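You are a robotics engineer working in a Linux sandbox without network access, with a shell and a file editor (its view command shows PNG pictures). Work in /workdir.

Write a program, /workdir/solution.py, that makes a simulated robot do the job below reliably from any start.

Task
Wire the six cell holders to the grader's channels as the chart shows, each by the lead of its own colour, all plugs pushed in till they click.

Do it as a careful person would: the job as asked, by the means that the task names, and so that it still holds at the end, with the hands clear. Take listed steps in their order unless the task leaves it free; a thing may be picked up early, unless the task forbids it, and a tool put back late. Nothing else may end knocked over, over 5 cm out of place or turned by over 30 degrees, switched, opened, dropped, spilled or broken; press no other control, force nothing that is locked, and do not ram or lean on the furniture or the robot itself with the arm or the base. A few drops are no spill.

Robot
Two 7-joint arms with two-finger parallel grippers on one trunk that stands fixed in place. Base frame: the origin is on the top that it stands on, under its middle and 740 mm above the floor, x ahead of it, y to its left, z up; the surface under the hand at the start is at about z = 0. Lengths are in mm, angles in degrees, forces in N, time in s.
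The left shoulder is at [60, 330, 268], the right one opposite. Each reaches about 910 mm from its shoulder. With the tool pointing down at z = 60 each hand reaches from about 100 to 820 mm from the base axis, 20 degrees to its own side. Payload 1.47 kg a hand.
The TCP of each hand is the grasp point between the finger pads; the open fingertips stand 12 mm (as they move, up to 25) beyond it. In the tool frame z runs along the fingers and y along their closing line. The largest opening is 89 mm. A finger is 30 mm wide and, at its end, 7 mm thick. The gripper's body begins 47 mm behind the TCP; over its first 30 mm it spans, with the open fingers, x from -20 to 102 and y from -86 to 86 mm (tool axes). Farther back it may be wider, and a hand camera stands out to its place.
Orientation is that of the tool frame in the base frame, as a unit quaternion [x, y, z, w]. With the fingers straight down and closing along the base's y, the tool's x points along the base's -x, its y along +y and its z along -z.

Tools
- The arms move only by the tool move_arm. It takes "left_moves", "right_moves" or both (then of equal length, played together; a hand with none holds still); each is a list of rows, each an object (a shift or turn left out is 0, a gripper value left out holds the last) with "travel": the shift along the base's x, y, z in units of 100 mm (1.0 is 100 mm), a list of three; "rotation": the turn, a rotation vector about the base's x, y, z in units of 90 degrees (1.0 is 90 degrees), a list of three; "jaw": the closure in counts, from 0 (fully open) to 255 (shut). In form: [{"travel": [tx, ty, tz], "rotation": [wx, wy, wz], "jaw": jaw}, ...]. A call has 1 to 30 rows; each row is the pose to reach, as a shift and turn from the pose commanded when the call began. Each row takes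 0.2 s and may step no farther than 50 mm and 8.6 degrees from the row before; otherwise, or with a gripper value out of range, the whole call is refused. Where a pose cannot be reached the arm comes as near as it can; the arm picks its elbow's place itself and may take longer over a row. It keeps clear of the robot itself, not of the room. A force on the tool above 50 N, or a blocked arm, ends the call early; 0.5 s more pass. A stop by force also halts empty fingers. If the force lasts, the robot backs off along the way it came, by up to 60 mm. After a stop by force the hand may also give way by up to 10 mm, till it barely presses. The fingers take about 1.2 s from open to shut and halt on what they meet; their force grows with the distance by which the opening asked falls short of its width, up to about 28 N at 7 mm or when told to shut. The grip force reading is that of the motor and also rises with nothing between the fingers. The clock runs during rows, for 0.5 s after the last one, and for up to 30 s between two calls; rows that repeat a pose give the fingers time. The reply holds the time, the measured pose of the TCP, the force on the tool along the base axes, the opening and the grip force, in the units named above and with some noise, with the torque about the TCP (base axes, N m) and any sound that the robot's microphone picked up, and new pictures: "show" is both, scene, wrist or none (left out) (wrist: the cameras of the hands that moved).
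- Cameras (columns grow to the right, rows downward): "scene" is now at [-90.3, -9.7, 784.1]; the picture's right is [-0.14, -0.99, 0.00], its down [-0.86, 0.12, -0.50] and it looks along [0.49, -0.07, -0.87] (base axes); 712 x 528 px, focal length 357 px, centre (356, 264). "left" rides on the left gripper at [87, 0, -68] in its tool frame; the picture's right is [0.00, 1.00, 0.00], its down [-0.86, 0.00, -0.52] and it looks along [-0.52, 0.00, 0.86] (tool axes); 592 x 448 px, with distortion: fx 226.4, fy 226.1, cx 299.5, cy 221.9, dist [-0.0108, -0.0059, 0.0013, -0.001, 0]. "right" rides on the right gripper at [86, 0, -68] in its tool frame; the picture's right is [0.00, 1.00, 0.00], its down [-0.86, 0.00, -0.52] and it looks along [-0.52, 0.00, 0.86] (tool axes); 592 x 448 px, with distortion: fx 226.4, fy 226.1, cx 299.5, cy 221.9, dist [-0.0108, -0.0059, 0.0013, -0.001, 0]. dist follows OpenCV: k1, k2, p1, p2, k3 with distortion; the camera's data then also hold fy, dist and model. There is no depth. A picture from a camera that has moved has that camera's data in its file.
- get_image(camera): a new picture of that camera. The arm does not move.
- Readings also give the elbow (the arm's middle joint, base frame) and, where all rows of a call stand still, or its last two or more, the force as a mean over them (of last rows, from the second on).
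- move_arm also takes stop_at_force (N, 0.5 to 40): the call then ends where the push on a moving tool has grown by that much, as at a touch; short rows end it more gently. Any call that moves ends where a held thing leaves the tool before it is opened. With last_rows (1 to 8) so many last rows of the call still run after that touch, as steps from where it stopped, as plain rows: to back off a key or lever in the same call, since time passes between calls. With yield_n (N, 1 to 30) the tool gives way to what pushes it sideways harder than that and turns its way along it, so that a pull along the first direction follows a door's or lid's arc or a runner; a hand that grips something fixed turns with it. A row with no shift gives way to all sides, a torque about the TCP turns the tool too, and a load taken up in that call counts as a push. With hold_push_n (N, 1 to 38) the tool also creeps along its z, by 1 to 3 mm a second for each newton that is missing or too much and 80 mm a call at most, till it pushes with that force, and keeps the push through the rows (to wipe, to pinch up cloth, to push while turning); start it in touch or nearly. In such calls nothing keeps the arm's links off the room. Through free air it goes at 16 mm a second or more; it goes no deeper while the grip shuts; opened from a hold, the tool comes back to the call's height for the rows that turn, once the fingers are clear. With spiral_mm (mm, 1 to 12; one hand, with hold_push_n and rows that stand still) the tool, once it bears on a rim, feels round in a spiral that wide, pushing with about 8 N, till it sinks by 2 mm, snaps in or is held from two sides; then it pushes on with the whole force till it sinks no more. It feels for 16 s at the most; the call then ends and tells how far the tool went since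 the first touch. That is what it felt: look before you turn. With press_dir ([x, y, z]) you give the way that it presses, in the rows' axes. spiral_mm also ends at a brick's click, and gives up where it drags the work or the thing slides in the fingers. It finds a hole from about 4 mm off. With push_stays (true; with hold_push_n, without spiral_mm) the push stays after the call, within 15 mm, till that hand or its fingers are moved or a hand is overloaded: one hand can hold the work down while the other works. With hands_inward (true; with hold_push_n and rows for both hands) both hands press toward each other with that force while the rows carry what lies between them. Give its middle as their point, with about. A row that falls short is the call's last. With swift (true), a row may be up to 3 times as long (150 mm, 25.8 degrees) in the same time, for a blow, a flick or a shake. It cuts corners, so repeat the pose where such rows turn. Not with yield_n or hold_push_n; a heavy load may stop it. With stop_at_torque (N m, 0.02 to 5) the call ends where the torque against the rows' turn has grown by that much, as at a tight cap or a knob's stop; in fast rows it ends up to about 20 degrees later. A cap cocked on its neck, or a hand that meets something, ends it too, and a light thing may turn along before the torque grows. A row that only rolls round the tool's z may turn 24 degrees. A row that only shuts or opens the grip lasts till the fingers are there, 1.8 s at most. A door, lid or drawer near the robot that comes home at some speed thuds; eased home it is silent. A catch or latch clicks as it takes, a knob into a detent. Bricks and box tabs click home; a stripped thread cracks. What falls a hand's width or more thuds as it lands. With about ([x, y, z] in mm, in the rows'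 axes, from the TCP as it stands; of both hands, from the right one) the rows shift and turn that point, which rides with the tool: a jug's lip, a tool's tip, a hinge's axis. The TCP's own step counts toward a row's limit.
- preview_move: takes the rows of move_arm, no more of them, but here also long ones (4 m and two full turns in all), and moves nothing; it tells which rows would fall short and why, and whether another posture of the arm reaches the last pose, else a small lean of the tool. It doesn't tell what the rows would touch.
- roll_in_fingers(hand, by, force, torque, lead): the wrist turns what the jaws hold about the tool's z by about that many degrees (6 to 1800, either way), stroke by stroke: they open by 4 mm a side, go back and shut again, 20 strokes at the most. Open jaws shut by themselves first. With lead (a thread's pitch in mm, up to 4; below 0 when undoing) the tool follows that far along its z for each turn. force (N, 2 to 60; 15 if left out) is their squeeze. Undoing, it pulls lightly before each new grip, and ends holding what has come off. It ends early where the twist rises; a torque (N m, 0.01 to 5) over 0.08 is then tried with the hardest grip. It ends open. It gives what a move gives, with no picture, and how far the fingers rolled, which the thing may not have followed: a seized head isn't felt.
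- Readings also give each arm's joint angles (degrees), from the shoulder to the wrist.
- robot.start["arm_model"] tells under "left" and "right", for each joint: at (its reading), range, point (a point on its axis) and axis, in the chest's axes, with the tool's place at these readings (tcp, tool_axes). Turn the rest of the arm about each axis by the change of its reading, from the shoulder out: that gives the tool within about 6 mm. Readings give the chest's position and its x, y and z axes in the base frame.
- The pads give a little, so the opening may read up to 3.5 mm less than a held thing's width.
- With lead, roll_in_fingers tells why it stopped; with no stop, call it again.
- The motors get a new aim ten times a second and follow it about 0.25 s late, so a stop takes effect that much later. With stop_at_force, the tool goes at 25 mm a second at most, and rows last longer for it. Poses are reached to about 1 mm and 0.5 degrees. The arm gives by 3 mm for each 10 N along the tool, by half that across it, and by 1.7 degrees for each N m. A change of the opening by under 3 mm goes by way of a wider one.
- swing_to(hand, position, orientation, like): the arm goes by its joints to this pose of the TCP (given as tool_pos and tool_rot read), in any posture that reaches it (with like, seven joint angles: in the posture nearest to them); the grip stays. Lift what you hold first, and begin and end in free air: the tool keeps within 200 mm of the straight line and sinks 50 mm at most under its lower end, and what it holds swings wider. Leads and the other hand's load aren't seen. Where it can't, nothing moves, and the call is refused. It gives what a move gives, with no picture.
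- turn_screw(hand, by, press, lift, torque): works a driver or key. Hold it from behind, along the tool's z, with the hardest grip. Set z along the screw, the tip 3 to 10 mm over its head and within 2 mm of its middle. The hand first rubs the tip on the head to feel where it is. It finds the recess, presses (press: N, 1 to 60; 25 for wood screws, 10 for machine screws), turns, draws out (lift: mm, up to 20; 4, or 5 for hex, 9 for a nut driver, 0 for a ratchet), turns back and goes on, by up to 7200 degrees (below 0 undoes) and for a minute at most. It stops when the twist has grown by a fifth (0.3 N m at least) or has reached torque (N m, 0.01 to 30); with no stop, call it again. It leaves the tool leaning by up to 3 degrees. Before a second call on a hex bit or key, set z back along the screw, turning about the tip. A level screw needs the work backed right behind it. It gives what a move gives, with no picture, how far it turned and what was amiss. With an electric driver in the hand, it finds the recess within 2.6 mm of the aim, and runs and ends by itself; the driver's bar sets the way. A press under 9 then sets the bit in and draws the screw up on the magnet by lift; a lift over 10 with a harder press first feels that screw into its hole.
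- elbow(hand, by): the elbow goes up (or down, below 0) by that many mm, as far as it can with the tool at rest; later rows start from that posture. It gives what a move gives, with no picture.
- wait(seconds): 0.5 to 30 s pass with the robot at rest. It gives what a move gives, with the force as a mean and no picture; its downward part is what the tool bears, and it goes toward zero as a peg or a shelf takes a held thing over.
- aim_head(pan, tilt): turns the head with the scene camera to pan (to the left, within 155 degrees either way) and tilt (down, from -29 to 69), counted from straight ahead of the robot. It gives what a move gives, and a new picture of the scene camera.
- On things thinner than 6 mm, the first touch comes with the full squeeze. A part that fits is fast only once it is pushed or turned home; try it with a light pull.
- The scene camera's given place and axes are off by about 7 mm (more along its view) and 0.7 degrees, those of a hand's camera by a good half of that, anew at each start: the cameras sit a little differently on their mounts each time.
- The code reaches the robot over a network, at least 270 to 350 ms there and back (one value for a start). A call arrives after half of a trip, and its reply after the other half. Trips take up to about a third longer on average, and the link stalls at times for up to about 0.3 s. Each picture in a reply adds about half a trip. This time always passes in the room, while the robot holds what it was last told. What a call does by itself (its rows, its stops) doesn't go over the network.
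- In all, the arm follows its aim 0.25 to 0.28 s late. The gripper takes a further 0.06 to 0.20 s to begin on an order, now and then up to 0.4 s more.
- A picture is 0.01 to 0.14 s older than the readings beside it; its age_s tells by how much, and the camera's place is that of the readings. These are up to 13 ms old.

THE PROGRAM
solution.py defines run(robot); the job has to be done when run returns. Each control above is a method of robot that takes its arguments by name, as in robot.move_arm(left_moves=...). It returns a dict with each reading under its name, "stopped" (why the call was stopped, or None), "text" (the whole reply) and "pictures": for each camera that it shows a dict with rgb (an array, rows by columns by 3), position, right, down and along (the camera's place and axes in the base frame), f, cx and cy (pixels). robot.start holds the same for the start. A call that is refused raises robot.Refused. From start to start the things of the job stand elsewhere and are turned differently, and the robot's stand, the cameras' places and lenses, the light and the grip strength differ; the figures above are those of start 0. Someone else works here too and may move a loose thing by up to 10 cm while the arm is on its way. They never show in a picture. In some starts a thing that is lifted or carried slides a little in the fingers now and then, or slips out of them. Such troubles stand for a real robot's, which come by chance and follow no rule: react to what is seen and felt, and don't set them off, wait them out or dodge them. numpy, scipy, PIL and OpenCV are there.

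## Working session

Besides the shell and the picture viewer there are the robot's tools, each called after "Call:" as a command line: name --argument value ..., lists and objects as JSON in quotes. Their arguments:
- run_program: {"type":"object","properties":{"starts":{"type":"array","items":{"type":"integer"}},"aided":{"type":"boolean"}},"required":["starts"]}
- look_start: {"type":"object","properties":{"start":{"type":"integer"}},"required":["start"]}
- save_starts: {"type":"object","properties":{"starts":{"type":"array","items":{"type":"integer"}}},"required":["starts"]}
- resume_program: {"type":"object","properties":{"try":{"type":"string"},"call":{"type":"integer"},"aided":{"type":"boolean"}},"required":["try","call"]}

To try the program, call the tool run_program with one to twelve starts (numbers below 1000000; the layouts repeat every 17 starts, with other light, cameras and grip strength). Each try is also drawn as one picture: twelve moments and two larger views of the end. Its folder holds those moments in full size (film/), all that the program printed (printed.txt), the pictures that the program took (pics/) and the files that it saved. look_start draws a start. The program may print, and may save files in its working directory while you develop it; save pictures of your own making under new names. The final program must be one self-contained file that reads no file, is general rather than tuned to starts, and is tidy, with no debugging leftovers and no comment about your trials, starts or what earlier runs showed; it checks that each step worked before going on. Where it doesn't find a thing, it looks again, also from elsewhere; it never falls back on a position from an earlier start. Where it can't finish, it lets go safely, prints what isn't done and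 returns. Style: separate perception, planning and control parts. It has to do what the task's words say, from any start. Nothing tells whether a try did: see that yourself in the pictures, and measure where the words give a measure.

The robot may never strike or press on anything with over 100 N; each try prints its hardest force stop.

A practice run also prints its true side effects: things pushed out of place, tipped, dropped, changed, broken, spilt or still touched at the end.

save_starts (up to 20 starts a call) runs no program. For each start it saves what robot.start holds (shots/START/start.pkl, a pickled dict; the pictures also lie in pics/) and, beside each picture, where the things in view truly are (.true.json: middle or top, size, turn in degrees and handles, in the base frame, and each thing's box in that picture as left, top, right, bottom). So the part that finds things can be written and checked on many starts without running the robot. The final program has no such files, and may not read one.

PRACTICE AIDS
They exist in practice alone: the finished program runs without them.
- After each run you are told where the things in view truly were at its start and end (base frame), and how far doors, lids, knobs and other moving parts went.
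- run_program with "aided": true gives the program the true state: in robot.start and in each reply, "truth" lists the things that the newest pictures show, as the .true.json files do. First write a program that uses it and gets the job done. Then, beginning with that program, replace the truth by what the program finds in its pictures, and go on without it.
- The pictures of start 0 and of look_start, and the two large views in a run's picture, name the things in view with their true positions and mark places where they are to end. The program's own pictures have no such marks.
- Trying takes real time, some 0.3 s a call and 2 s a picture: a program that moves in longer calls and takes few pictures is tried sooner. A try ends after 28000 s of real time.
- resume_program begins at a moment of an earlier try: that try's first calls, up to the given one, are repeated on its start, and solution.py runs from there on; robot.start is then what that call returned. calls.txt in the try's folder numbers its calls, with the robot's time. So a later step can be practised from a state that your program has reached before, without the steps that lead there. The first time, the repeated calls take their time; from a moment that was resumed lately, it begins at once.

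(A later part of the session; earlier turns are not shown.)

```bash
cd /workdir; cat src/f_job.py
```

```text
# ======================================================================================
# The job
# ======================================================================================

PLUG_WIDTHS = (11.0, 19.2)  # up to the diagonal, as a twisted cable may stand it on an edge
CABLE_WIDTHS = (1.0, 6.0)
STEP_COST = 260.0  # of one more step, in the planner's costs
DRAW_LENGTHS = (80, 130, 190, 250)
LONGEST_DRAW = 200  # that the rest of a lead allows once its other end is seated
PUSH_FORCE = 20.0
WIDEST_GAP = 2.5
HEAD_AIMS = ((-5, 55), (-18, 48), (8, 48), (-5, 66))
MOST_ROUNDS = 85


class Job:
    def __init__(self, robot):
        self.rig = Rig(robot)
        self.hands = {side: Hand(self.rig, side) for side in SIDES}
        self.hand = None
        self.rail = self.planner = self.overview = None
        self.wanted = {}  # the lead's colour for each socket
        self.seated = set()
        self.doubted = set()  # seated, but perhaps pulled out a little since
        self.plugs = []
        self.failed = []  # plugs and pieces of cable that could not be taken, and by which sides
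        self.vain_searches = 0
        self.draws = dict.fromkeys(COLOURS, 0)  # since a plug of that lead last went in
        self.hauls = dict.fromkeys(COLOURS, 0)
        self.hold = None  # the frame of the held plug in the tool frame

    # ---- getting to know the bench ----

    def survey(self):
        """Find the holders, the chart and the sockets; if that fails, look anew in another way."""
        for (pan, tilt), sides in zip(HEAD_AIMS, cycle(permutations(SIDES))):
            for hand in self.hands.values():
                hand.travel(parking_pose(hand.side), opening=FULL_OPENING)
                hand.straighten()
            self.hand = None
            view = View(self.rig.call("aim_head", pan=pan, tilt=tilt)["pictures"]["scene"])
            rail = find_rail(view)
            chart = rail and read_chart(view, rail)
            log("scene", rail and (rail.frame.origin, rail.frame.heading, list(rail.holder_colours.values())), chart)
            self.rail = chart and self.locate_sockets(rail, sides)
            if self.rail:
                self.wanted = {**rail.holder_colours, **dict(zip(CHANNELS, chart))}
                self.planner = Planner(self.rail, [hand.arm for hand in self.hands.values()])
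                return
        raise GiveUp("the holders, the chart or the sockets could not be made out")

    def locate_sockets(self, rail, sides):
        """The rail as the hand cameras see it from near by, or None."""
        shots = []
        for side in sides:
            hand = self.use(side)
            for number in range(len(calibration_poses(rail, side))):
                picture = hand.picture_from(calibration_poses(rail, side)[number], height=0)
                shots.append((side, picture, hand.solids()))
                rail = snap_rail(View(picture), rail) if len(shots) == 1 else rail
                if rail is None:
                    return None
        rail, mounts = calibrate(shots, rail) or (None, {})
        log("calibrated", rail and (rail.frame.origin, rail.frame.heading, mounts, np.abs(rail.offsets).max()))
        for side, mount in mounts.items():
            self.hands[side].mount = mount
        return rail

    def use(self, side):
        """The hand of this side, once the other one is out of its way."""
        if self.hand and self.hand.side != side:
            self.hand.travel(parking_pose(self.hand.side), height=160)
            self.hand.straighten()
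        self.hand = self.hands[side]
        return self.hand

    def bench_view(self, picture):
        """A view with the robot, the rail and the seated plugs masked."""
        solids = self.hand.solids() + self.rail.solids()
        solids += [arm.shoulder.to_base(corners(*ARM_FOOT)) for arm in self.planner.arms]
        solids += [self.rail.seated_plug(index).to_base(PLUG_ROOM) for index in self.seated]
        return View(picture, self.hand.mount, solids)

    def sockets(self, colour):
        own = {index for index, wanted in self.wanted.items() if wanted == colour}
        return Sockets(open=sorted(own - self.seated), filled=sorted(own & self.seated))

    def obstacles(self, but=None):
        """The seated plugs and the loose ones, except the one that lies where this plug does."""
        loose = [plug.frame for plug in self.plugs if not (but and but.is_same(plug, 11))]
        return Obstacles([self.rail.seated_plug(index) for index in self.seated], loose)

    def others(self, colour):
        """The seated plugs, and the loose ones of other leads."""
        return replace(self.obstacles(), loose=[plug.frame for plug in self.plugs if plug.colour != colour])

    def look_closely(self, task):
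        """Views of a task's place from three sides."""
        hand = self.hand
        poses = self.planner.close_looks(hand.arm, task.target.frame.origin,
                                         hand.arm.angles(task.grasp.pose)[0])
        if poses is None:
            raise OutOfReach("there is no room to look")
        return [self.bench_view(hand.picture_from(pose, height=120, opening=FULL_OPENING))
                for pose in poses]

    # ---- choosing what to do next ----

    def wire(self):
        for _ in range(MOST_ROUNDS):
            task = None
            try:
                self.take_stock()
                if self.seated == set(self.wanted) and self.all_fast():
                    return
                task = self.next_task()
                log("task", type(task).__name__, task.target.colour, task.target.frame.origin, task.target.frame.heading, task.grasp.arm.side, task.grasp.arm.angles(task.grasp.pose), getattr(task, "socket", None) if isinstance(task, Pick) else task.target.along, getattr(task, "direct", None), "cost", task.cost, "HAUL" * getattr(task, "haul", False))
                self.use(task.grasp.arm.side)
                if isinstance(task, Pick):
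                    self.plug_in(task)
                else:
                    self.draw_out(task)
            except Setback as reason:
                log("SETBACK", reason)
                if task:
                    sides = [task.grasp.arm.side] if isinstance(reason, OutOfReach) else list(SIDES)
                    self.failed.append((task.target, sides))
                self.let_go()
        raise GiveUp("too many attempts were needed")

    def take_stock(self):
        """A tug on a cable may have loosened any plug; a pop tells that one has come off its catch."""
        popped = self.rig.heard("pop")
        if popped or self.rig.hardest_tug > LIGHT_PULL - 0.5:
            self.doubted |= self.seated
        self.rig.hardest_tug = 0.0
        if popped:
            self.inspect()

    def next_task(self):
        """The best thing to do; while a plug of its lead is not seen, look from elsewhere first."""
        ahead = self.rail.frame.origin[1]
        middle = np.mean([plug.frame.origin[1] for plug in self.plugs] or [ahead])
        for side, y, height in ((self.hand.side, middle, 330), ("left", 240, 300),
                                ("right", -240, 300), ("right", ahead, 290)):
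            task = self.best_task(side, y, height)
            if task and len(self.plugs_of(task.target.colour)) >= len(self.sockets(task.target.colour).open):
                break
        if task:
            return task
        self.vain_searches += 1
        if self.vain_searches > 3:
            raise GiveUp("no lead that can be taken is to be seen")
        self.inspect()
        raise Setback("a plug is missing")

    def best_task(self, side, y, height):
        """Look over the bench from there; returns the best thing to do, or None."""
        hand = self.use(side)
        picture = hand.picture_from(overview_pose(self.rail, side, y, height), opening=FULL_OPENING)
        self.overview = self.bench_view(picture)
        hand.straighten()
        colours = [colour for colour in COLOURS if self.sockets(colour).open]
        self.plugs = find_plugs(self.overview, self.rail, colours)
        log("plugs", [(p.colour, *p.frame.origin[:2].round().tolist(), round(p.frame.heading), round(p.body, 1)) for p in self.plugs])
        ranks = self.planner.ranks(self.plugs, {colour: self.sockets(colour).both for colour in colours})
        log("ranks", {k: round(float(v), 1) for k, v in ranks.items()})
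        tasks = [replace(task, cost=task.cost + STEP_COST * ranks[colour] - self.priority(colour))
                 for colour in colours
                 for task in (*self.picks_of(colour), *self.draws_of(colour), *self.restarts_of(colour))]
        return min(tasks, key=lambda task: task.cost, default=None)

    def priority(self, colour):
        """A lead that has been begun comes first."""
        return STEP_COST * (5 * bool(self.sockets(colour).filled) + bool(self.draws[colour]))

    def plugs_of(self, colour):
        return [plug for plug in self.plugs if plug.colour == colour]

    def picks_of(self, colour):
        sockets, plugs = self.sockets(colour), self.plugs_of(colour)
        for plug in plugs:
            twin = next((other for other in plugs if other is not plug), None)
            for pick in self.planner.picks(plug, sockets.open, self.obstacles(but=plug)):
                haul = not sockets.filled and not (twin and self.is_handy(twin, pick))
                risk = 0.4 * (1 - plug.body) + 0.2 * min(crossings(self.overview, plug), 2)
                risk += 0.7 if haul else 0.6 * self.planner.overhangs(pick.socket, twin) if twin else 0.0
                risk += 1.2 * self.failures(plug, pick.grasp.arm.side)
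                yield replace(pick, cost=pick.cost + STEP_COST * risk, haul=haul)

    def is_handy(self, plug, earlier):
        """Whether a plug can be taken from where it lies once its lead's other one is in."""
        obstacles = Obstacles([*self.obstacles().seated, self.rail.seated_plug(earlier.socket)],
                              [other.frame for other in self.plugs if other.colour != plug.colour])
        last_socket = self.sockets(plug.colour).other_than(earlier.socket)
        return (plug.body > 0.7 and not any(self.failures(plug, side) for side in SIDES)
                and any(not pick.grasp.sweep.any()
                        for pick in self.planner.picks(plug, [last_socket], obstacles)))

    def draws_of(self, colour):
        view, draws = self.overview, self.draws[colour]
        longest = LONGEST_DRAW if self.sockets(colour).filled else CABLE_LENGTH
        for trace, arm in product(self.traces(colour), self.planner.arms):
            pieces = [(replace(spot, clutter=spot.clutter + self.failures(spot, arm.side)), NO_CABLES)
                      for spot in cable_spots(view, colour, trace) if spot.along < longest]
            draw = self.planner.draw(pieces, DRAW_LENGTHS[draws % len(DRAW_LENGTHS)], self.obstacles(), [arm])
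            if draw:
                yield replace(draw, cost=0.6 * draw.cost + STEP_COST * (1 + 0.6 * draws))

    def traces(self, colour):
        """A lead's cable from each loose end on, as far as it can be followed."""
        view, plugs = self.overview, self.plugs_of(colour)
        traces = [trace_cable(view, colour, plug.frame, self.rail.bench_z, 280) for plug in plugs]
        hard = self.vain_searches or any(self.failures(plug, side) > 1 for plug, side in product(plugs, SIDES))
        return traces + (trace_anywhere(view, self.rail, colour) if hard and not self.sockets(colour).filled else [])

    def restarts_of(self, colour):
        """Taking a lead's seated plug out again, to pull the rest free by that."""
        for socket in self.sockets(colour).filled:
            plug, grasp = Plug(colour, self.rail.seated_plug(socket)), self.planner.pressing_grasp(socket)
            risk = 2.2 + 0.7 * self.hauls[colour] + self.failures(plug, grasp.arm.side)
            yield Pick(plug, grasp, socket, True, STEP_COST * risk, haul=True)

    def failures(self, target, side):
        """How often an arm has failed to take this plug or piece of cable at this place."""
        return sum(type(other) is type(target) and other.is_same(target, 25) and side in sides
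                   for other, sides in self.failed)

    # ---- plugging in ----

    def plug_in(self, task):
        if task.socket in self.seated:
            self.unplug(task.socket)
        else:
            task = self.aim(task)
            self.grip_plug(task.grasp)
        start = self.hand.pose
        try:
            if task.haul and task.direct:
                self.haul(task)
            for again in (False, True) if task.direct else ():
                if self.insert(task.socket, again):
                    self.seated.add(task.socket)
                    self.draws[task.target.colour] = 0
                    return
        except Snag:
            self.lay_down(start)
            raise
        except Setback:
            if self.hold is None:
                raise
        self.lay_aside(task.target)

    def aim(self, task):
        """Take a close look at the plug; returns the task as that look has it."""
        hand, planned, bench_z = self.hand, task.target, self.rail.bench_z
        views = self.look_closely(task)
        plug = fit_plug(views, planned.colour, planned.frame.origin, bench_z, 22)
        log("close look", plug.frame.origin, plug.frame.heading, "dip", plug.frame.dip, plug.body, plug.boot)
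        if not plug.clear:
            raise Setback("the plug is no longer there")
        cables = find_cables(views, level_frame(plug.frame.origin, plug.frame.heading), bench_z)
        self.plugs = [other for other in self.plugs if not planned.is_same(other, 11)] + [plug]
        obstacles = replace(self.obstacles(but=plug), cables=about_plug(cables, plug))
        pick = min(self.planner.picks(plug, [task.socket], obstacles, [hand.arm]), default=None,
                   key=lambda pick: pick.cost + hand.miss(pick.grasp.pose) / 30)
        if pick is None:
            raise OutOfReach("the plug has no room")
        log("grasp", hand.arm.angles(pick.grasp.pose), "opening", pick.grasp.opening, "z", pick.grasp.pose.origin[2], "sweep", pick.grasp.sweep @ plug.frame.axes[:, 0], "hindrance", pick.grasp.hindrance, "direct", pick.direct)
        patience = 8 * self.failures(planned, hand.side) + 4 * self.draws[planned.colour]
        if pick.grasp.hindrance > 8 + patience:
            raise Setback("cables lie about the plug")
        return replace(pick, haul=task.haul)

    def come_down(self, pose, opening):
        """Lower the open fingers to a pose, the last bit gently."""
        hand, above = self.hand, backed(pose, 16)
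        hand.travel(backed(pose, HOVER), height=120, opening=opening)
        hand.move(above, stride=20, stop_at_force=2 * SAFE_PULL)
        if hand.is_loaded(1.9):
            raise Setback("a taut cable is in the fingers' way")
        if not hand.settle(above, 1.0):
            raise OutOfReach("the grasp is out of reach")
        hand.move(*(backed(pose, left) for left in (5, 4, 3, 2.4, 1.8, 1.2, 0.6, 0)), stride=4.5, stop_at_force=6)
        log("down", pose.to_local(hand.pose.origin), hand.reading("force"))
        if hand.pose.to_local(pose.origin)[2] > 3.2:
            raise Setback("something is under the fingers")

    def slide(self, pose):
        """Slide the lowered fingers to a pose; tells whether they got there."""
        for _ in range(2):
            if self.hand.miss(pose) > 4:
                self.hand.move(pose, stride=6, stop_at_force=SAFE_PULL)
        log("slid", pose.to_local(self.hand.pose.origin), self.hand.reading("force"))
        return self.hand.miss(pose) < 4

    def grip_plug(self, grasp):
        hand = self.hand
        self.come_down(grasp.entry, grasp.opening)
        if grasp.sweep.any() and not self.slide(grasp.pose):
            raise Setback("the cables do not give way")
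        hold = hand.pose.holding(grasp.pose.carrying(grasp.hold))
        hand.set_fingers(0)
        log("gripped", hand.opening, hand.pose.origin - grasp.pose.origin, hold.origin)
        if not PLUG_WIDTHS[0] < hand.opening < PLUG_WIDTHS[1]:
            raise Setback("the fingers did not close on the plug alone")
        self.hold = Frame(hold.origin * [1, 0, 1], grasp.hold.axes)
        hand.move(moved(hand.pose, 5 * UP), stride=3)

    def unplug(self, socket):
        hand, grasp = self.hand, self.planner.pressing_grasp(socket)
        self.come_down(grasp.pose, grasp.opening)
        hand.set_fingers(0)
        log("gripped", hand.opening)
        if hand.opening < PLUG_WIDTHS[0]:
            self.seated.discard(socket)
        if not PLUG_WIDTHS[0] < hand.opening < PLUG_WIDTHS[1]:
            raise Setback("the fingers did not close on the plug alone")
        out = moved(hand.pose, -25 * self.rail.frame.axes[:, 0])
        hand.move(out, stride=3, stop_at_force=PUSH_FORCE)
        log("note unplugged", hand.miss(out), self.rig.sounds)
        if not self.rig.heard("pop") and hand.miss(out) > 5:
            self.doubted.add(socket)
            raise Setback("the plug does not come out")
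        self.seated.discard(socket)
        self.hold = grasp.hold

    def carry_through(self, poses):
        for pose in poses:
            arrived = self.hand.carry(pose)
            if self.hand.opening < PLUG_WIDTHS[0]:
                self.hold = None
                raise Setback("the plug slipped out")
            if not arrived:
                raise Snag("the lead is caught")

    def carry_over(self, goal):
        self.carry_through(self.hand.way_to(goal, CARRY_HEIGHT))

    def haul(self, task):
        """Pull a whole lead out by the held plug, and lay it on top of the others."""
        hand, colour = self.hand, task.target.colour
        self.hauls[colour] += 1
        up, down = self.planner.hauling_way(hand.arm, hand.pose, self.hold, task.socket,
                                            self.sockets(colour).other_than(task.socket),
                                            lambda frames: crowding(self.overview, frames, 45, but=colour))
        log("haul", up[-1].carrying(squared(self.hold)).to_base(HANGING_TAIL))
        try:
            self.carry_through(up)
        except Snag:
            log("note snag at", hand.pose.origin)
            down = down[-1:]
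        dev_look(self)
        hand.move(*down, stride=14, stop_at_force=SAFE_PULL)

    def check_hold(self, socket, widely):
        """See how the plug sits in the fingers before its socket."""
        hand, level = self.hand, squared(self.hold)
        self.carry_over(self.planner.staging_pose(socket, level))
        rise, tip = find_held_plug(View(hand.picture(), hand.mount), hand.pose.carrying(level), widely)
        log("held", hand.opening, (float(rise), float(tip)), level.origin)
        self.hold = level.carrying(Frame(rise * UP, turn("y", tip)))

    def insert(self, socket, again):
        """Push the plug home and let go of it; tells whether it clicked.

        The second time, both the look at the plug and the feeling for the hole go wider.
        """
        hand, inward = self.hand, self.rail.frame.axes[:, 0]
        self.check_hold(socket, widely=again)
        home = self.planner.insertion_pose(socket, self.hold, self.obstacles())
        if home is None:
            log("sits badly")
            raise Setback("the plug sits badly in the fingers")
        before = moved(home, -15 * inward)
        self.carry_over(before)
        hand.settle(before, 0.7)
        self.rig.heard("snap")
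        hand.push(inward, PUSH_FORCE, spiral_mm=7 if again else 4)
        log("pushed", hand.pose.origin - home.origin, self.rig.sounds, hand.opening)
        if self.rig.heard("snap") and (home.origin - hand.pose.origin) @ inward < 8:
            self.leave_socket()
            return True
        hand.move(moved(hand.pose, -20 * inward), stride=5)
        return False

    def leave_socket(self):
        """Open the fingers, and take them far enough from the sockets' face to be lifted."""
        hand = self.hand
        hand.set_fingers(WIDE_OPENING)
        self.hold = None
        hand.move(moved(hand.pose, 6 * (UP - self.rail.frame.axes[:, 0])), stride=4.5,
                  stop_at_force=LIGHT_PULL)

    # ---- laying things down ----

    def resting_pose(self, colour, hold, near, obstacles, tail):
        return self.planner.resting_pose(self.hand.arm, hold, near, self.sockets(colour), obstacles,
                                         lambda frames: crowding(self.overview, frames, tail, but=colour))

    def lay_aside(self, plug):
        """Lay the held plug in the open, so that it can be gripped anew."""
        pose = self.resting_pose(plug.colour, squared(self.hold), self.hand.pose,
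                                 self.obstacles(but=plug), 60)
        if pose is None:
            raise Setback("there is no place for the plug")
        log("lay aside", pose.origin)
        ahead = pose.carrying(squared(self.hold)).axes[:, 0]
        self.carry_over(moved(pose, 45 * UP - 45 * ahead))
        self.carry_through([moved(pose, 14 * UP)])
        self.let_go()

    def lay_down(self, pose):
        """Take what is held back to where it was gripped."""
        above = moved(pose, 14 * UP)
        height = min(self.hand.pose.origin[2], CARRY_HEIGHT)
        self.hand.move(*self.hand.way_to(above, height), stride=25, stop_at_force=SAFE_PULL)
        self.let_go()

    def let_go(self):
        """Lower what the fingers hold till it nearly touches the bench, and open them."""
        hand = self.hand
        if self.hold is not None:
            depth = max(self.hold.origin[2] + BODY_HALF[2], fingertip_depth(14) + 2)
            hand.move(at_height(hand.pose, self.rail.bench_z + depth + 1), stride=6, stop_at_force=4)
            self.hold = None
        if hand.gripping:
            hand.set_fingers(max(hand.opening + 8, NARROW_OPENING + 3))

    def draw_out(self, task):
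        hand, colour = self.hand, task.target.colour
        self.draws[colour] += 1
        cables = find_cables(self.look_closely(task), task.target.frame, self.rail.bench_z)
        task = self.planner.draw(list(cable_pieces(cables, task.target)), task.target.along,
                                 self.obstacles(), [hand.arm])
        log("cable", task and (task.target.frame.origin, task.target.frame.heading, task.target.along, task.grasp.hindrance))
        if task is None or task.grasp.hindrance > 3 * self.draws[colour] + 2:
            raise Setback("the cable does not lie free there")
        goal = self.resting_pose(colour, task.grasp.hold, task.grasp.pose, self.others(colour),
                                 task.target.along + 20)
        if goal is None:
            raise OutOfReach("there is no room to draw the lead out")
        self.come_down(task.grasp.pose, task.grasp.opening)
        hand.set_fingers(0)
        log("cable gripped", hand.opening, hand.pose.origin - task.grasp.pose.origin, hand.reading("force"), "goal", goal.origin, goal.to_base(task.grasp.hold.origin))
        if not CABLE_WIDTHS[0] < hand.opening < CABLE_WIDTHS[1]:
            raise Setback("the fingers did not close on the cable alone")
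        self.hold = task.grasp.hold
        hand.move(moved(hand.pose, 5 * UP), stride=3)
        for pose in self.planner.drawing_way(task, goal, self.sockets(colour)):
            if not hand.carry(pose):
                raise Setback("the lead is caught")
        self.let_go()

    # ---- checking ----

    def inspect(self):
        """Look at all sockets from above, and press each plug that does not look home."""
        unsure = {}
        for side, group in zip(("left", "left", "right"), np.reshape(range(len(SOCKET_Y)), (3, -1))):
            hand = self.use(side)
            picture = hand.picture_from(inspection_pose(self.rail, group), opening=FULL_OPENING)
            for index in map(int, group):
                gap = socket_gap(View(picture, hand.mount), self.rail, index, self.wanted[index])
                if (gap is None or gap > WIDEST_GAP) if index in self.seated else gap is not None:
                    unsure[index] = gap or 0.0
        for index, gap in unsure.items():
            self.press(index, gap)

    def press(self, socket, gap=0.0):
        """Feel whether a socket has its plug, and push that home.

        Where a cable keeps the fingers off, the gap that was seen has to tell.
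        """
        inward = self.rail.frame.axes[:, 0]
        grasp = self.planner.pressing_grasp(socket)
        hand, pose = self.use(grasp.arm.side), moved(grasp.pose, -gap * inward)
        try:
            self.come_down(pose, grasp.opening)
        except Setback as reason:
            log("note not pressed", socket, reason)
            (self.doubted.add if gap > WIDEST_GAP else self.doubted.discard)(socket)
            return
        hand.set_fingers(0)
        gripped = hand.opening > PLUG_WIDTHS[0]
        if gripped:
            hand.push(inward, PUSH_FORCE)
        log("pressed", socket, gap, hand.opening, hand.pose.origin - grasp.pose.origin, self.rig.sounds)
        self.leave_socket()
        self.doubted.discard(socket)
        (self.seated.add if gripped else self.seated.discard)(socket)

    def all_fast(self):
        for socket in sorted(self.doubted & self.seated):
            self.press(socket)
        self.inspect()
        return self.seated - self.doubted == set(self.wanted) and "pop" not in "".join(self.rig.sounds)

    def finish(self):
        if self.hand:
            self.let_go()
            self.hand.travel(parking_pose(self.hand.side), height=160)

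    def left_to_do(self):
        names = [f"the {colour} plug of "
                 + (f"channel {CHANNELS.index(index) + 1}" if index in CHANNELS else "its holder")
                 for index, colour in sorted(self.wanted.items()) if index not in self.seated]
        return ", ".join(names) or ("making sure that all plugs are home" if self.wanted else "the wiring")


def run(robot):
    job = Job(robot)
    try:
        job.survey()
        job.wire()
        print("All six leads are plugged in as the chart shows.")
    except (GiveUp, Setback, robot.Refused) as reason:
        print(f"Not done: {job.left_to_do()} ({reason}).")
    try:
        job.finish()
    except (Setback, robot.Refused) as reason:
        print(f"The arm is not parked ({reason}).")
    log("END", sorted(job.seated), "failed", len(job.failed))
```

```bash
cd /workdir; cat src/b_perception.py
```

```text
# ======================================================================================
# Perception
# ======================================================================================


def ramp(values, low, high):
    return np.clip((values - low) / (high - low), 0.0, 1.0)


def plane_grid(origin, across, down, size, step):
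    """Rows by columns of points on a plane."""
    columns, rows = np.meshgrid(np.arange(0, size[0] + step / 2, step),
                                np.arange(0, size[1] + step / 2, step))
    return origin + columns[..., None] * np.asarray(across) + rows[..., None] * np.asarray(down)


class View:
    """A picture with its camera, and what each pixel's colour tells."""

    def __init__(self, picture, mount=None, solids=()):
        """mount corrects the camera's place (mm) and turn (degrees); solids hide the bench."""
        self.picture = picture
        self.rgb = picture["rgb"]
        self.solids = solids
        given = np.array([picture["right"], picture["down"], picture["along"]], float).T
        self.frame = Frame(np.array(picture["position"], float),
                           Rotation.from_matrix(given).as_matrix())
        if mount is not None:
            twist = Rotation.from_rotvec(mount[3:], degrees=True).as_matrix()
            self.frame = self.frame.carrying(Frame(mount[:3], twist))
        self.focal = np.array([picture["f"], picture.get("fy", picture["f"])])
        self.centre = np.array([picture["cx"], picture["cy"]])
        self.distortion = np.array(picture.get("dist", np.zeros(5)), float)

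    def project(self, points):
        """Pixels of points; those far outside the field of view land well off the picture."""
        local = self.frame.to_local(points)
        flat = local[..., :2] / np.maximum(local[..., 2:], 1.0)
        x, y = flat[..., 0], flat[..., 1]
        squared = np.minimum(x * x + y * y, 3.0)
        k1, k2, p1, p2, k3 = self.distortion
        gain = 1 + squared * (k1 + squared * (k2 + squared * k3))
        xc, yc = np.clip(x, -2, 2), np.clip(y, -2, 2)
        bent = np.stack([x * gain + 2 * p1 * xc * yc + p2 * (squared + 2 * xc * xc),
                         y * gain + p1 * (squared + 2 * yc * yc) + 2 * p2 * xc * yc], -1)
        return bent * self.focal + self.centre

    def pixels_per_mm(self, point):
        return self.focal[0] / max(self.frame.to_local(point)[2], 1.0)

    def sample(self, image, points):
        """The image's values at the points, 0 off the picture."""
        points = np.asarray(points, float)
        pixels = np.clip(self.project(points).reshape(-1, 2), -9, 9999).astype(np.float32)
        count, width = len(pixels), 1024
        pixels = np.pad(pixels, ((0, -count % width), (0, 0))).reshape(-1, width, 2)
        values = cv2.remap(image, pixels, None, cv2.INTER_LINEAR)
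        return values.reshape((-1,) + image.shape[2:])[:count].reshape(
            points.shape[:-1] + image.shape[2:])

    @cached_property
    def open(self):
        """1 where no known solid stands in the way."""
        mask = np.ones(self.rgb.shape[:2], np.uint8)
        for solid in self.solids:
            local = self.frame.to_local(edge_points(solid))
            local = local[local[:, 2] > 5]
            if len(local) > 2:
                unbent = local[:, :2] / local[:, 2:] * self.focal + self.centre
                cv2.fillConvexPoly(mask, cv2.convexHull(unbent.round().astype(np.int32)), 0)
        pixels = np.dstack(np.indices(mask.shape)[::-1])
        rays = np.dstack([(pixels - self.centre) / self.focal, np.ones(mask.shape)])
        unbent = 2 * pixels - self.project(self.frame.to_base(100 * rays))
        mask = cv2.remap(mask, np.float32(unbent), None, cv2.INTER_NEAREST, borderMode=cv2.BORDER_REPLICATE)
        return cv2.erode(mask, np.ones((3, 3))).astype(np.float32)

    @cached_property
    def brightness(self):
        return self.rgb.max(2).astype(np.float32)

    @cached_property
    def relative(self):
        """The picture as a multiple of the bench top's colour."""
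        bench = plane_grid([440, 380, 0], [0, -1, 0], [-1, 0, 0], (800, 320), 5)
        rgb = self.rgb.astype(np.float32)
        seen = self.sample(rgb, bench)[self.sample(self.open, bench) > 0.99]
        if len(seen) < 100:
            seen = rgb[self.open > 0]
        return rgb / np.maximum(np.median(seen, 0), 1).astype(np.float32)

    @cached_property
    def colours(self):
        """For each lead colour, how much of each pixel it fills (0 to 1)."""
        relative = self.relative
        level = relative.mean(2)
        tints = np.array([TINTS[name] for name in COLOURS[:-1]], np.float32)
        hues = tints - tints.mean(1, keepdims=True)
        lengths = np.linalg.norm(hues, axis=1)
        along = (relative - level[..., None]) @ (hues / lengths[:, None]).T
        nearest = along.argmax(2)
        maps = {}
        for i, name in enumerate(COLOURS[:-1]):
            amount = along[..., i] / lengths[i]
            purity = amount * (tints[i].mean() + 0.1) / (level + 0.1)
            maps[name] = np.minimum(ramp(purity, 0.32, 0.72), ramp(amount, 0.12, 0.40)) * (nearest == i)
        whiteness = relative / np.float32(TINTS["white"])
        grey = ramp(whiteness.min(2) / (whiteness.max(2) + 0.01), 0.83, 0.91)
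        fringes = cv2.dilate(np.maximum(maps["blue"], maps["purple"]), np.ones((5, 5)))
        shaded = grey * ramp(whiteness.min(2), 0.40, 0.50) * (1 - ramp(fringes, 0.1, 0.4))
        maps["white"] = np.maximum(ramp(whiteness.min(2), 0.55, 0.80), shaded)
        return {name: image.astype(np.float32) for name, image in maps.items()}

    @cached_property
    def any_colour(self):
        return np.max(list(self.colours.values()), 0)

    @cached_property
    def dark(self):
        """How much of each pixel is black plastic."""
        return (ramp(self.relative.max(2), 0.78, 0.45) * (1 - self.any_colour)).astype(np.float32)


def fine_peak(score, peak):
    """A peak's column and row to a fraction of a step."""
    padded = np.pad(score, 1, mode="reflect")
    row, column = peak[0] + 1, peak[1] + 1
    return np.array(peak[::-1]) + [
        (a - c) / min(2 * (a - 2 * b + c), -1e-9)
        for a, b, c in (padded[row, column - 1:column + 2], padded[row - 1:row + 2, column])]


def edge_points(solid, steps=5):
    """Points on the lines between all corners of a convex solid."""
    first, second = np.triu_indices(len(solid), 1)
    shares = np.linspace(0, 1, steps)[:, None, None]
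    return (solid[first] * (1 - shares) + solid[second] * shares).reshape(-1, 3)


# ---- the rail and the chart ----------------------------------------------------------


def find_rail(view):
    """The rail by the coloured patches that its holders' lids and fronts make, or None."""
    step, patch, patch_middle = 4.0, (15, 35), 33.0
    shifts = np.round(-SOCKET_Y[list(HOLDERS)] / step).astype(int)
    best = (0.0,)
    for heading in np.arange(-40, 41, 2.0):
        around = level_frame([500, 0, SOCKET_HEIGHT + 21], heading)
        grid = around.to_base(plane_grid([300, 700, 0], [0, -1, 0], [-1, 0, 0], (1400, 600), step))
        lids = np.array([cv2.blur(view.sample(view.colours[name], grid), patch)
                         for name in COLOURS])
        slots = np.array([np.roll(lids, -shift, 2) for shift in shifts])
        score = (slots.max(0) + 0.05).prod(0) * (slots.max(1) + 0.05).prod(0)
        row, column = np.unravel_index(score.argmax(), score.shape)
        if score[row, column] > best[0]:
            best = (score[row, column], heading, grid[row, column], slots[:, :, row, column])
    if len(best) == 1:
        return None
    _, heading, middle, fills = best
    slots, names = linear_sum_assignment(-fills)
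    if np.sort(fills[slots, names])[0] < 0.3:
        return None
    origin = np.r_[(middle - patch_middle * direction(heading))[:2], SOCKET_HEIGHT]
    return Rail(level_frame(origin, heading),
                {HOLDERS[slot]: COLOURS[name] for slot, name in zip(slots, names)})


def read_chart(view, rail):
    """The colours of the chart's rows from the top down, or None."""
    step, swatch = 2.0, (21, 9)
    down = -turn("y", CHART_LEAN) @ UP
    top = CHART_FOOT - 300 * down + [0, 200, 0]
    grid = rail.frame.to_base(plane_grid(top, [0, -1, 0], down, (400, 330), step))
    places = {}
    for name in COLOURS[:-1]:
        fill = cv2.blur(view.sample(view.colours[name], grid), swatch)
        fill = cv2.GaussianBlur(fill, (0, 0), 2)
        if fill.max() < 0.6:
            return None
        places[name] = np.array(np.unravel_index(fill.argmax(), fill.shape), float)
    order = sorted(places, key=lambda name: places[name][0])
    spots = np.array([places[name] for name in order])
    gaps = np.diff(spots[:, 0])
    rows = np.r_[0, np.cumsum(np.round(gaps / np.median(gaps)))].astype(int)
    slope, start = np.polyfit(rows, spots, 1)
    if len(set(rows)) < 5 or rows[-1] > 5 or np.abs(spots - start - np.outer(rows, slope)).max() > 4:
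        return None
    if rows[-1] == 5:
        white_row = min(set(range(6)) - set(rows))
    else:
        grey = view.sample(view.brightness, grid)
        white_row = max((-1, 5), key=lambda row: empty_box_match(grey, start + row * slope))
    return [name for _, name in sorted(zip(np.r_[rows, white_row], order + ["white"]))]


def empty_box_match(grey, middle):
    """How well an outlined, blank swatch shows near a place of the flattened chart."""
    box = np.ones((19, 35), np.float32)
    cv2.rectangle(box, (3, 2), (31, 16), 0, 1)
    patch = cv2.getRectSubPix(grey, (43, 25), (float(middle[1]), float(middle[0])))
    return cv2.matchTemplate(patch, cv2.GaussianBlur(box, (0, 0), 1), cv2.TM_CCOEFF_NORMED).max()


# ---- sockets, and the hand cameras' true places ---------------------------------------


def snap_rail(view, rail):
    """Shift and turn a roughly known rail onto the dark discs of the grader's sockets.

    The holders' colours tell one disc from the next. The camera's place is least sure along its
    view, so that is tried out too.
    """
    discs = np.outer(SOCKET_Y[list(CHANNELS)], [0, 1, 0])[:, None]
    inside, outside = discs + ring(0, 7.0, 8), discs + ring(0, 13.0, 8)
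    fronts = {name: [[0, SOCKET_Y[index] + y, 0] for y in (-20, 20)] for index, name in rail.holder_colours.items()}
    shifts = np.array(list(product(np.arange(-44, 45, 2.0), np.arange(-50, 51, 2.0), [0.0])))
    best = (0.0, None)
    for twist, depth in product(np.arange(-4, 4.1, 1.0), np.arange(-18, 19, 6.0)):
        frame = level_frame(rail.frame.origin, rail.frame.heading + twist)
        seen = Frame(frame.origin + depth * view.frame.axes[:, 2], frame.axes)
        dark, light = (view.sample(view.brightness, seen.to_base(part + shifts[:, None, None]))
                       for part in (inside, outside))
        coloured = np.mean([view.sample(view.colours[name], seen.to_base(front + shifts[:, None])).min(1)
                            for name, front in fronts.items()], 0)
        score = (light.min(2) / (dark.max(2) + light.min(2) + 1) - 0.5).clip(0).mean(1) * (coloured > 0.3)
        if score.max() > best[0]:
            best = (score.max(), Frame(frame.to_base(shifts[score.argmax()]), frame.axes))
    log("snap", best[0])
    return Rail(best[1], rail.holder_colours) if best[0] > 0.05 else None


def sight_socket(view, rail, index, reach):
    """The pixel of a socket's middle, looked for within reach of where it should be, or None."""
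    step = 0.25
    radius = 10.0 if index in CHANNELS else 3.3
    half = round((radius + 3) / step)
    span = half + round(reach / step)
    socket = rail.socket(index)
    grid = socket.to_base(plane_grid([0, span * step, span * step], [0, -1, 0], [0, 0, -1],
                                     (2 * span * step,) * 2, step))
    rim = socket.to_base(ring(0, radius + 4))
    if view.sample(view.open, rim).min() < 0.99 or view.pixels_per_mm(socket.origin) * radius < 2.2:
        return None
    axis = np.arange(-half, half + 1) * step
    disc = ramp(np.hypot(*np.meshgrid(axis, axis)), radius - step, radius + step)
    disc = cv2.GaussianBlur(disc.astype(np.float32), (0, 0), 0.5 / step)
    score = cv2.matchTemplate(view.sample(view.brightness, grid), disc, cv2.TM_CCOEFF_NORMED)
    row, column = np.unravel_index(score.argmax(), score.shape)
    if score.max() < 0.85 or min(row, column) == 0 or max(row, column) == len(score) - 1:
        return None
    offset = (fine_peak(score, (row, column)) + half - span) * step
    return view.project(socket.to_base([0, -offset[0], -offset[1]]))


def calibrate(shots, rail):
    """Fit the rail and the hand cameras' mounts to the sockets that the shots show.

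    shots holds (side, picture, solids). Returns the rail and the mounts by side, or None unless
    the fit agrees with each camera's sightings of the channels and the holders.
    """
    sides = sorted({side for side, _, _ in shots})
    count = len(SOCKET_Y)
    rough = rail.frame

    def unpack(values):
        frame = level_frame(rough.origin + values[:3], rough.heading + values[3])
        offsets = values[4:4 + 3 * count].reshape(count, 3)
        return (Rail(frame, rail.holder_colours, offsets),
                dict(zip(sides, values[4 + 3 * count:].reshape(-1, 6))))

    spread = np.r_[50, 50, 20, 10, np.full(3 * count, 0.5), [6, 6, 6, 1, 1, 1] * len(sides)]
    values = np.zeros(len(spread))
    for reach in (15.0, 15.0, 8.0, 4.0, 2.5):
        fitted, mounts = unpack(values)
        sightings = []
        for side, picture, solids in shots:
            view = View(picture, mounts[side], solids)
            seen = {i: sight_socket(view, fitted, i, reach)
                    for i in (CHANNELS if reach > 5 else range(count))}
            seen = {i: pixel for i, pixel in seen.items() if pixel is not None}
            if seen:
                sightings.append((side, picture, list(seen), np.array(list(seen.values()))))
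        if not sightings:
            return None

        def misses(trial):
            fitted, mounts = unpack(trial)
            places = np.array([fitted.socket(i).origin for i in range(count)])
            return [View(picture, mounts[side]).project(places[seen]) - pixels
                    for side, picture, seen, pixels in sightings]

        values = least_squares(
            lambda trial: np.r_[np.concatenate(misses(trial)).ravel() / 0.25, trial / spread],
            values, loss="soft_l1", x_scale=spread, max_nfev=40).x
    agreeing = Counter((side, index in HOLDERS) for (side, _, seen, _), miss in zip(sightings, misses(values))
                       for index, pixels in zip(seen, miss) if np.linalg.norm(pixels) < 0.8)
    log("agreeing", dict(agreeing))
    enough = all(agreeing[side, False] > 10 and agreeing[side, True] > 3 for side in sides)
    return unpack(values) if enough else None
```

```bash
cd /workdir; cat src/c_plugs.py
```

```text
# ---- plugs ---------------------------------------------------------------------------

LARGEST_PATCH = 3500.0  # of one colour that may be plugs, in square mm

# Edges that cross a held plug's picture: a point of each in the plug's frame, and the way along
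# the plug in which the picture gets brighter there.
HELD_EDGES_FROM_BEHIND = ((14.7, 4.2, 6.0, 1), (14.7, 0.7, 6.0, 1), (-12.8, 1.0, 4.4, 1),
                          (-22.5, 0.7, 1.9, -1), (-11.7, 4.8, -6.0, -1))
HELD_EDGES_FROM_AHEAD = ((-13.0, 4.8, 6.0, -1), (-12.8, 0.7, 6.0, 1), (-23.0, 0.7, 2.9, -1),
                         (13.3, 4.5, -6.0, 1))


@dataclass
class Part:
    """A part of a lead."""

    colour: str
    frame: Frame

    def is_same(self, other, tolerance):
        return (other.colour == self.colour
                and np.linalg.norm((other.frame.origin - self.frame.origin)[:2]) < tolerance)


@dataclass
class Plug(Part):
    """A plug as it was seen; body and boot tell how clearly those parts show (-1 to 1)."""

    body: float = 1.0
    boot: float = 1.0

    @property
    def clear(self):
        return self.body > 0.3 and self.boot > -0.35 and self.body + 0.6 * self.boot > 0.5


class PlugMatcher:
    """Compares a piece of a picture with how a plug of one colour would look there."""

    WEIGHTS = np.float32([1, 1, 2, 1])  # of the top, the sides, the boot and the tail

    def __init__(self, view, colour, middle, shifts):
        self.view, self.scale = view, view.pixels_per_mm(middle)
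        centre = view.project(middle)
        around = view.project(middle + corners((-34, -34, -20), (34, 34, 30)))
        half = np.minimum(np.abs(around - centre).max(0), 50 * self.scale).clip(2, 120)
        self.corner, self.size = np.floor(centre - half).astype(int), np.ceil(2 * half).astype(int) + 2
        offsets = np.clip(view.project(middle + shifts) - centre, -100, 100)
        self.margin = int(np.abs(offsets).max()) + 2
        self.offsets = np.float32(offsets + self.margin)
        own, dark = self._cut(view.colours[colour]), self._cut(view.dark)
        other = self._cut(view.any_colour) - own
        gains = [2 * own + other - 1, own - 0.4 * (1 - own - other - dark), 2 * dark + other - 1, own]
        self.open = self._cut(view.open)[..., None]
        self.gains = np.dstack(gains) * self.open

    def _cut(self, image):
        shift = np.float32(np.c_[np.eye(2), self.margin - self.corner])
        return cv2.warpAffine(image, shift, tuple(map(int, self.size + 2 * self.margin)))

    def _silhouette(self, points):
        pixels = (np.clip(self.view.project(points) - self.corner, -999, 999) + 0.5) * 4 - 0.5
        mask = np.zeros(self.size[::-1] * 4, np.uint8)
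        cv2.fillConvexPoly(mask, cv2.convexHull((pixels * 16).round().astype(np.int32)), 255, shift=4)
        return cv2.resize(mask, tuple(map(int, self.size)), interpolation=cv2.INTER_AREA) / np.float32(255)

    def parts(self, frame):
        """The pixels that each part of a plug at this frame would fill."""
        top, body, boot, tail = (self._silhouette(frame.to_base(part))
                                 for part in (PLUG_TOP, PLUG_BODY, PLUG_BOOT, PLUG_TAIL))
        if frame.to_local(self.view.frame.origin)[0] > -BODY_HALF[0]:
            boot = boot * (1 - body)
        else:
            top, body = top * (1 - boot), body * (1 - boot)
        return np.dstack([top, np.maximum(body - top, 0), boot, tail * (1 - np.maximum(body, boot))])

    def scores(self, frame):
        """For each shift of a plug from this frame, the area that it explains in square mm."""
        scores = cv2.matchTemplate(self.gains, self.parts(frame) * self.WEIGHTS, cv2.TM_CCORR)
        return cv2.remap(scores, self.offsets, None, cv2.INTER_CUBIC) / self.scale ** 2

    def clearness(self, frame):
        """The summed gain and the area of each part; what is hidden counts a little."""
        parts, inner = self.parts(frame), np.s_[self.margin:-self.margin]
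        return [(image[inner, inner] * parts).sum((0, 1)) for image in (self.gains, 0.3 + 0.7 * self.open)]


def fit_plug(views, colour, place, bench_z, reach):
    """The plug that best explains the views, within reach of a place.

    It is taken to lie flat on the bench unless several views tell otherwise.
    """
    stereo = len(views) > 1
    frame, lift = level_frame(place, 0), 0.0
    for step, twists, tips, lifts in ((1.25, range(0, 360, 15), range(0, 61, 20), np.arange(0, 36, 2.0)),
                                      (0.35, range(-12, 13, 3), (-15, -10, 0, 10, 15), np.arange(-3, 3.1, 0.5))):
        across = np.arange(-round(reach / step), round(reach / step) + 1) * step
        shifts = np.array([[[x, y, z] for x in across for y in across]
                           for z in (lifts if stereo else [0.0])])
        trials = [dipped_frame(np.r_[frame.origin[:2], bench_z + resting_height(dip) + lift], heading, dip)
                  for heading in frame.heading + np.array(twists)
                  for dip in frame.dip + np.array(tips if stereo else [0])]
        middle = np.mean([trial.origin for trial in trials], 0)
        matchers = [PlugMatcher(view, colour, middle, shifts) for view in views]
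        raised = lift + shifts[..., 2]
        fits = []
        for trial in trials:
            scores = (np.mean([matcher.scores(trial) for matcher in matchers], 0)
                      - 1.0 * abs(trial.dip) - np.maximum(3 * raised, -30 * raised))
            shift = shifts.reshape(-1, 3)[scores.argmax()]
            fits.append((scores.max(), Frame(trial.origin + shift, trial.axes), lift + shift[2]))
        _, frame, lift = max(fits, key=lambda fit: fit[0])
        reach = 3.0
    gains, areas = np.sum([matcher.clearness(frame) for matcher in matchers], 0)
    return Plug(colour, frame, float(gains[0] / (areas[0] + 1)), float(gains[2] / (areas[2] + 1)))


def find_plugs(view, rail, colours):
    """The loose plugs of these colours that show clearly in front of the rail."""
    step, far = 1.5, rail.frame.origin[0] + 5
    grid = plane_grid([far, 600, rail.bench_z + 10], [0, -1, 0], [-1, 0, 0], (1250, far - 60), step)
    plugs = []
    for colour in colours:
        fullness = cv2.GaussianBlur(view.sample(view.colours[colour] * view.open, grid), (0, 0), 4.0 / step)
        _, patches = cv2.connectedComponents(np.uint8(fullness > 0.48))
        fullness[np.bincount(patches.ravel())[patches] * step ** 2 > LARGEST_PATCH] = 0
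        for _ in range(7):
            cell = np.unravel_index(fullness.argmax(), fullness.shape)
            if fullness[cell] < 0.48:
                break
            plug = fit_plug([view], colour, grid[cell], rail.bench_z, 12)
            fullness[np.linalg.norm(grid - grid[cell], axis=2) < 10] = 0
            if plug.clear:
                local = np.abs(plug.frame.to_local(grid))
                fullness[(local[..., 0] < 22) & (local[..., 1] < 10)] = 0
                plugs.append(plug)
    return best_pairs(plugs)


def best_pairs(plugs):
    """At most the two clearest plugs of each colour, and only one at a place."""
    kept = []
    for plug in sorted(plugs, key=lambda plug: -plug.body - 0.3 * plug.boot):
        offsets = [np.abs(other.frame.to_local(plug.frame.origin)[:2]) for other in kept]
        if sum(other.colour == plug.colour for other in kept) < 2 and not any(
                np.all(offset < ((24, 9) if other.colour == plug.colour else (12, 6)))
                for other, offset in zip(kept, offsets)):
            kept.append(plug)
    return kept


def find_held_plug(view, expected, widely):
    """By how much the plug between the fingers has risen and tipped nose down there.

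    The fingers shade the plug, so it is found by its edges and not by its colour.
    """
    from_behind = expected.to_local(view.frame.origin)[0] < 0
    edges = np.array(HELD_EDGES_FROM_BEHIND if from_behind else HELD_EDGES_FROM_AHEAD)
    probes = np.array([[[[x + step * bright, y * flank, z] for step in (0.9, -0.9)]
                        for flank in (1, -1)] for x, y, z, bright in edges])
    rises = np.arange(-10, 8.1, 0.25) if widely else np.arange(-6, 3.1, 0.25)
    tips = np.arange(-45, 45.1) if widely else np.arange(-8, 16.1)
    tipped = np.array([probes @ turn("y", tip).T for tip in tips])
    points = expected.to_base(tipped[:, None] + np.outer(rises, UP)[:, None, None, None])
    shades = view.sample(view.rgb.astype(np.float32), points)
    contrast = (shades[..., 0, :] - shades[..., 1, :]).mean(-2).max(-1).clip(0)
    score = np.sqrt(contrast + 6).sum(-1) - 0.2 * np.abs(rises + 1) - 0.06 * np.abs(tips)[:, None]
    tip, rise = np.unravel_index(score.argmax(), score.shape)
    log("edges", contrast[tip, rise].round())
    return rises[rise], tips[tip]


def socket_gap(view, rail, index, colour):
    """How far the plug in a socket stands out from its home, or None if none shows there.

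    It is told by the two ends of the black boot, seen from straight above.
    """
    home = rail.seated_plug(index)
    gaps, sways = np.arange(-3, 10.1, 0.25), np.arange(-4, 4.1, 0.5)
    shifts = np.array([[[-gap, sway, 0] for sway in sways] for gap in gaps])[:, :, None]

    def shade(image, x, z):
        points = np.array([[x, y, z] for y in (-0.8, 0, 0.8)])
        return view.sample(image, home.to_base(shifts + points)).mean(2)

    score = sum(np.sqrt((shade(view.brightness, x + way, z) - shade(view.brightness, x - way, z)).clip(0))
                for x, z, way in ((-BODY_HALF[0], 5.0, 1.3), (BOOT_END, 2.0, -1.3)))
    best = np.unravel_index(score.argmax(), score.shape)
    body = np.mean([shade(view.colours[colour], x, 6.5)[best] for x in range(-10, 11, 2)])
    boot = np.mean([shade(view.dark, x, 4.0)[best] for x in (-21, -19, -17)])
    log("gap", int(index), gaps[best[0]], sways[best[1]], body, boot, score.max())
    return gaps[best[0]] if min(body, boot) > 0.5 else None


# ---- cables --------------------------------------------------------------------------

TRACE_STEP = 4.0
CLOUD_STEP = 1.5
NO_CABLES = np.zeros((0, 3))


@dataclass
class Spot(Part):
    """A piece of cable; its x points along the cable to the plug, which is so far away."""

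    along: float
    clutter: float


def seen_at(view, points, height):
    """Where points appear to be if they are taken to lie at this height."""
    rays = points - view.frame.origin
    return view.frame.origin + rays * (height - view.frame.origin[2]) / rays[..., 2:]


def trace_cable(view, colour, plug_frame, bench_z, length):
    """Points along a plug's cable from its boot on, a step apart, taken to lie on the bench."""
    own = view.colours[colour] * view.open
    gain = own + 0.3 * np.maximum(view.any_colour - own, 1 - view.open) - 0.35
    boot, start = seen_at(view, plug_frame.to_base([[BOOT_END + 4, 0, 0], [BOOT_END, 0, 0]]),
                          bench_z + CABLE_RADIUS)
    paths, headings = start[None, None], np.arctan2(*(start - boot)[1::-1])[None]
    scores = peaks = np.zeros(1)
    bends = np.radians([0, 5, -5, 12, -12, 24, -24])
    best = (0.0, paths[0])
    for _ in range(int(length / TRACE_STEP)):
        parents = np.repeat(np.arange(len(paths)), len(bends))
        headings = np.add.outer(headings, bends).ravel()
        steps = TRACE_STEP * np.c_[np.cos(headings), np.sin(headings), 0 * headings]
        ends = paths[parents, -1] + steps
        scores = (np.add.outer(scores, -1.2 * bends ** 2).ravel()
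                  + view.sample(gain, [ends, ends - steps / 2]).mean(0))
        peaks = np.maximum(peaks[parents], scores)
        order = np.argsort(-scores)
        order = order[scores[order] > peaks[order] - 2.0]
        if not len(order):
            break
        cells = np.c_[ends[:, :2] / 1.5, headings / 0.15].round()[order]
        kept = order[np.sort(np.unique(cells, axis=0, return_index=True)[1])[:250]]
        paths = np.concatenate([paths[parents[kept]], ends[kept, None]], 1)
        headings, scores, peaks = headings[kept], scores[kept], peaks[kept]
        if scores[0] > best[0]:
            best = (scores[0], paths[0])
    return best[1]


def trace_anywhere(view, rail, colour):
    """Some plain stretches of a lead's cable on the bench."""
    step, far = 2.0, rail.frame.origin[0] - 20
    grid = plane_grid([far, 600, rail.bench_z + CABLE_RADIUS], [0, -1, 0], [-1, 0, 0], (1200, far - 40), step)
    filled = view.sample(view.colours[colour] * view.open, grid)
    thin = cv2.GaussianBlur(filled, (0, 0), 1.0) - 1.5 * cv2.GaussianBlur(filled, (0, 0), 5.0)
    traces = []
    while thin.max() > 0.2 and len(traces) < 4:
        seed = grid[np.unravel_index(thin.argmax(), thin.shape)]
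        ahead, behind = max(
            ([trace_cable(view, colour, level_frame(seed - BOOT_END * direction(way), way), rail.bench_z, 160)
              for way in (heading, heading + 180)] for heading in range(0, 180, 30)),
            key=lambda halves: sum(map(len, halves)))
        traces.append(np.r_[ahead[:0:-1], behind])
        thin[np.linalg.norm(grid - seed, axis=2) < 100] = 0
    return traces


def other_colours(view, *colours):
    return np.max([view.colours[name] for name in COLOURS if name not in colours], 0) * view.open


def share_filled(view, image, frame, along, sideways, height=0.0):
    """For each distance along a frame, the share of the points across it that the image fills."""
    points = np.array([[[x, y, height] for y in sideways] for x in along])
    return (view.sample(image, frame.to_base(points)) > 0.5).mean(1)


def clutter_at(view, colour, frame):
    """How much else lies where fingers would come down astride a cable; a crossing is about 1."""
    astride, beside = range(-19, 20), np.r_[-19:-6, 7:20]
    own = view.colours[colour]
    return sum(share_filled(view, image, frame, range(-20, 21), sideways).sum() / 3.5
               for image, sideways in ((view.any_colour - own, astride), (own, beside),
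                                       (1 - view.open, astride)))


def crossings(view, plug):
    """About how many other cables lie where fingers would come down astride a plug."""
    others = other_colours(view, plug.colour)
    return share_filled(view, others, plug.frame, range(-22, 12), range(-18, 19), -3.0).sum() / 3.5


def cable_spots(view, colour, trace):
    """The pieces of a traced cable that show plainly."""
    for i in range(9, len(trace) - 3, 2):
        frame = level_frame(trace[i], heading_of(trace[i - 3] - trace[i + 3]))
        if share_filled(view, view.colours[colour], frame, range(-8, 9), [0]).mean() > 0.5:
            yield Spot(colour, frame, i * TRACE_STEP - BOOT_END, clutter_at(view, colour, frame))


def find_cables(views, around, bench_z):
    """For each colour, the points about a level frame that all views show in that colour.

    They lie a grid step apart across the width of each cable, at the height of its middle.
    """
    heights = bench_z + CABLE_RADIUS + np.r_[0:16, 16:55:2]
    level = around.to_base(plane_grid([75, 45, 0], [0, -1, 0], [-1, 0, 0], (90, 135), CLOUD_STEP))
    grid = level * [1, 1, 0] + np.outer(heights, UP)[:, None, None]
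    fills, seen = [], []
    for view in views:
        maps = cv2.GaussianBlur(np.dstack([*view.colours.values(), view.open]), (0, 0), 1.0)
        samples = view.sample(maps, grid)
        seen.append(samples[..., -1:] > 0.9)
        fills.append(np.where(seen[-1], samples[..., :-1], 0.8))
    agreement = np.prod(fills, 0) * (np.min(fills, 0) > 0.45) * (np.sum(seen, 0) > 1)
    peaks = (agreement > 0) & (agreement == maximum_filter1d(agreement, 7, axis=0))
    peaks[1:] &= ~peaks[:-1]
    return {name: grid[peaks[..., i]] for i, name in enumerate(COLOURS)}


def cable_length(weights):
    """The length of cable that points of a cloud stand for, each by its weight."""
    return np.sum(weights) * CLOUD_STEP ** 2 / (2.5 * CABLE_RADIUS)


def about_plug(cables, plug):
    """The points that belong neither to a plug nor to its tail, nor to its bright pin."""
    points = []
    for name, own in cables.items():
        x, y, z = plug.frame.to_local(own).T
        overhead = np.abs(z + BODY_HALF[2] - SOCKET_HEIGHT) < 7
        itself = (name == plug.colour) & (np.abs(y) < np.where(np.abs(x) < 19, 10, 6)) & ~overhead
        pin = (name == "white") & (x > 11) & (x < 29) & (np.abs(y) < 4.5)
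        points.append(own[~itself & ~pin])
    return np.concatenate(points)


def cable_pieces(cables, spot):
    """The straight pieces of a spot's cable near it, each with the points that are not its own."""
    own = cables[spot.colour]
    others = np.concatenate([points for name, points in cables.items() if name != spot.colour])
    for point in own[np.linalg.norm((own - spot.frame.origin)[:, :2], axis=1) < 35][::4]:
        near = own[np.linalg.norm(own - point, axis=1) < 12]
        if len(near) > 20:
            spreads, ways = np.linalg.eigh(np.cov(near[:, :2].T))
            way = ways[:, 1] * np.copysign(1, ways[:, 1] @ spot.frame.axes[:2, 0])
            frame = level_frame(near.mean(0), heading_of(way))
            if spreads[0] < 3.5 and spreads[1] > 30:
                along = spot.along - spot.frame.to_local(frame.origin)[0]
                yield (Spot(spot.colour, frame, along, 0.0),
                       np.r_[others, own[np.abs(frame.to_local(own)[:, 1]) > 5]])


def crowding(view, frames, tail, but=None):
    """For plugs at these frames, the share of the room that they, their tails and the fingers
    need which is taken up. What is out of sight counts a little."""
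    zone = plane_grid([45, 33, -4], [0, -1, 0], [-1, 0, 0], (66, 45 + tail), 3.0).reshape(-1, 3)
    taken = cv2.blur(other_colours(view, but) - 0.06 * view.open, (3, 3))
    return 0.06 + view.sample(taken, [frame.to_base(zone) for frame in frames]).mean(1)
```

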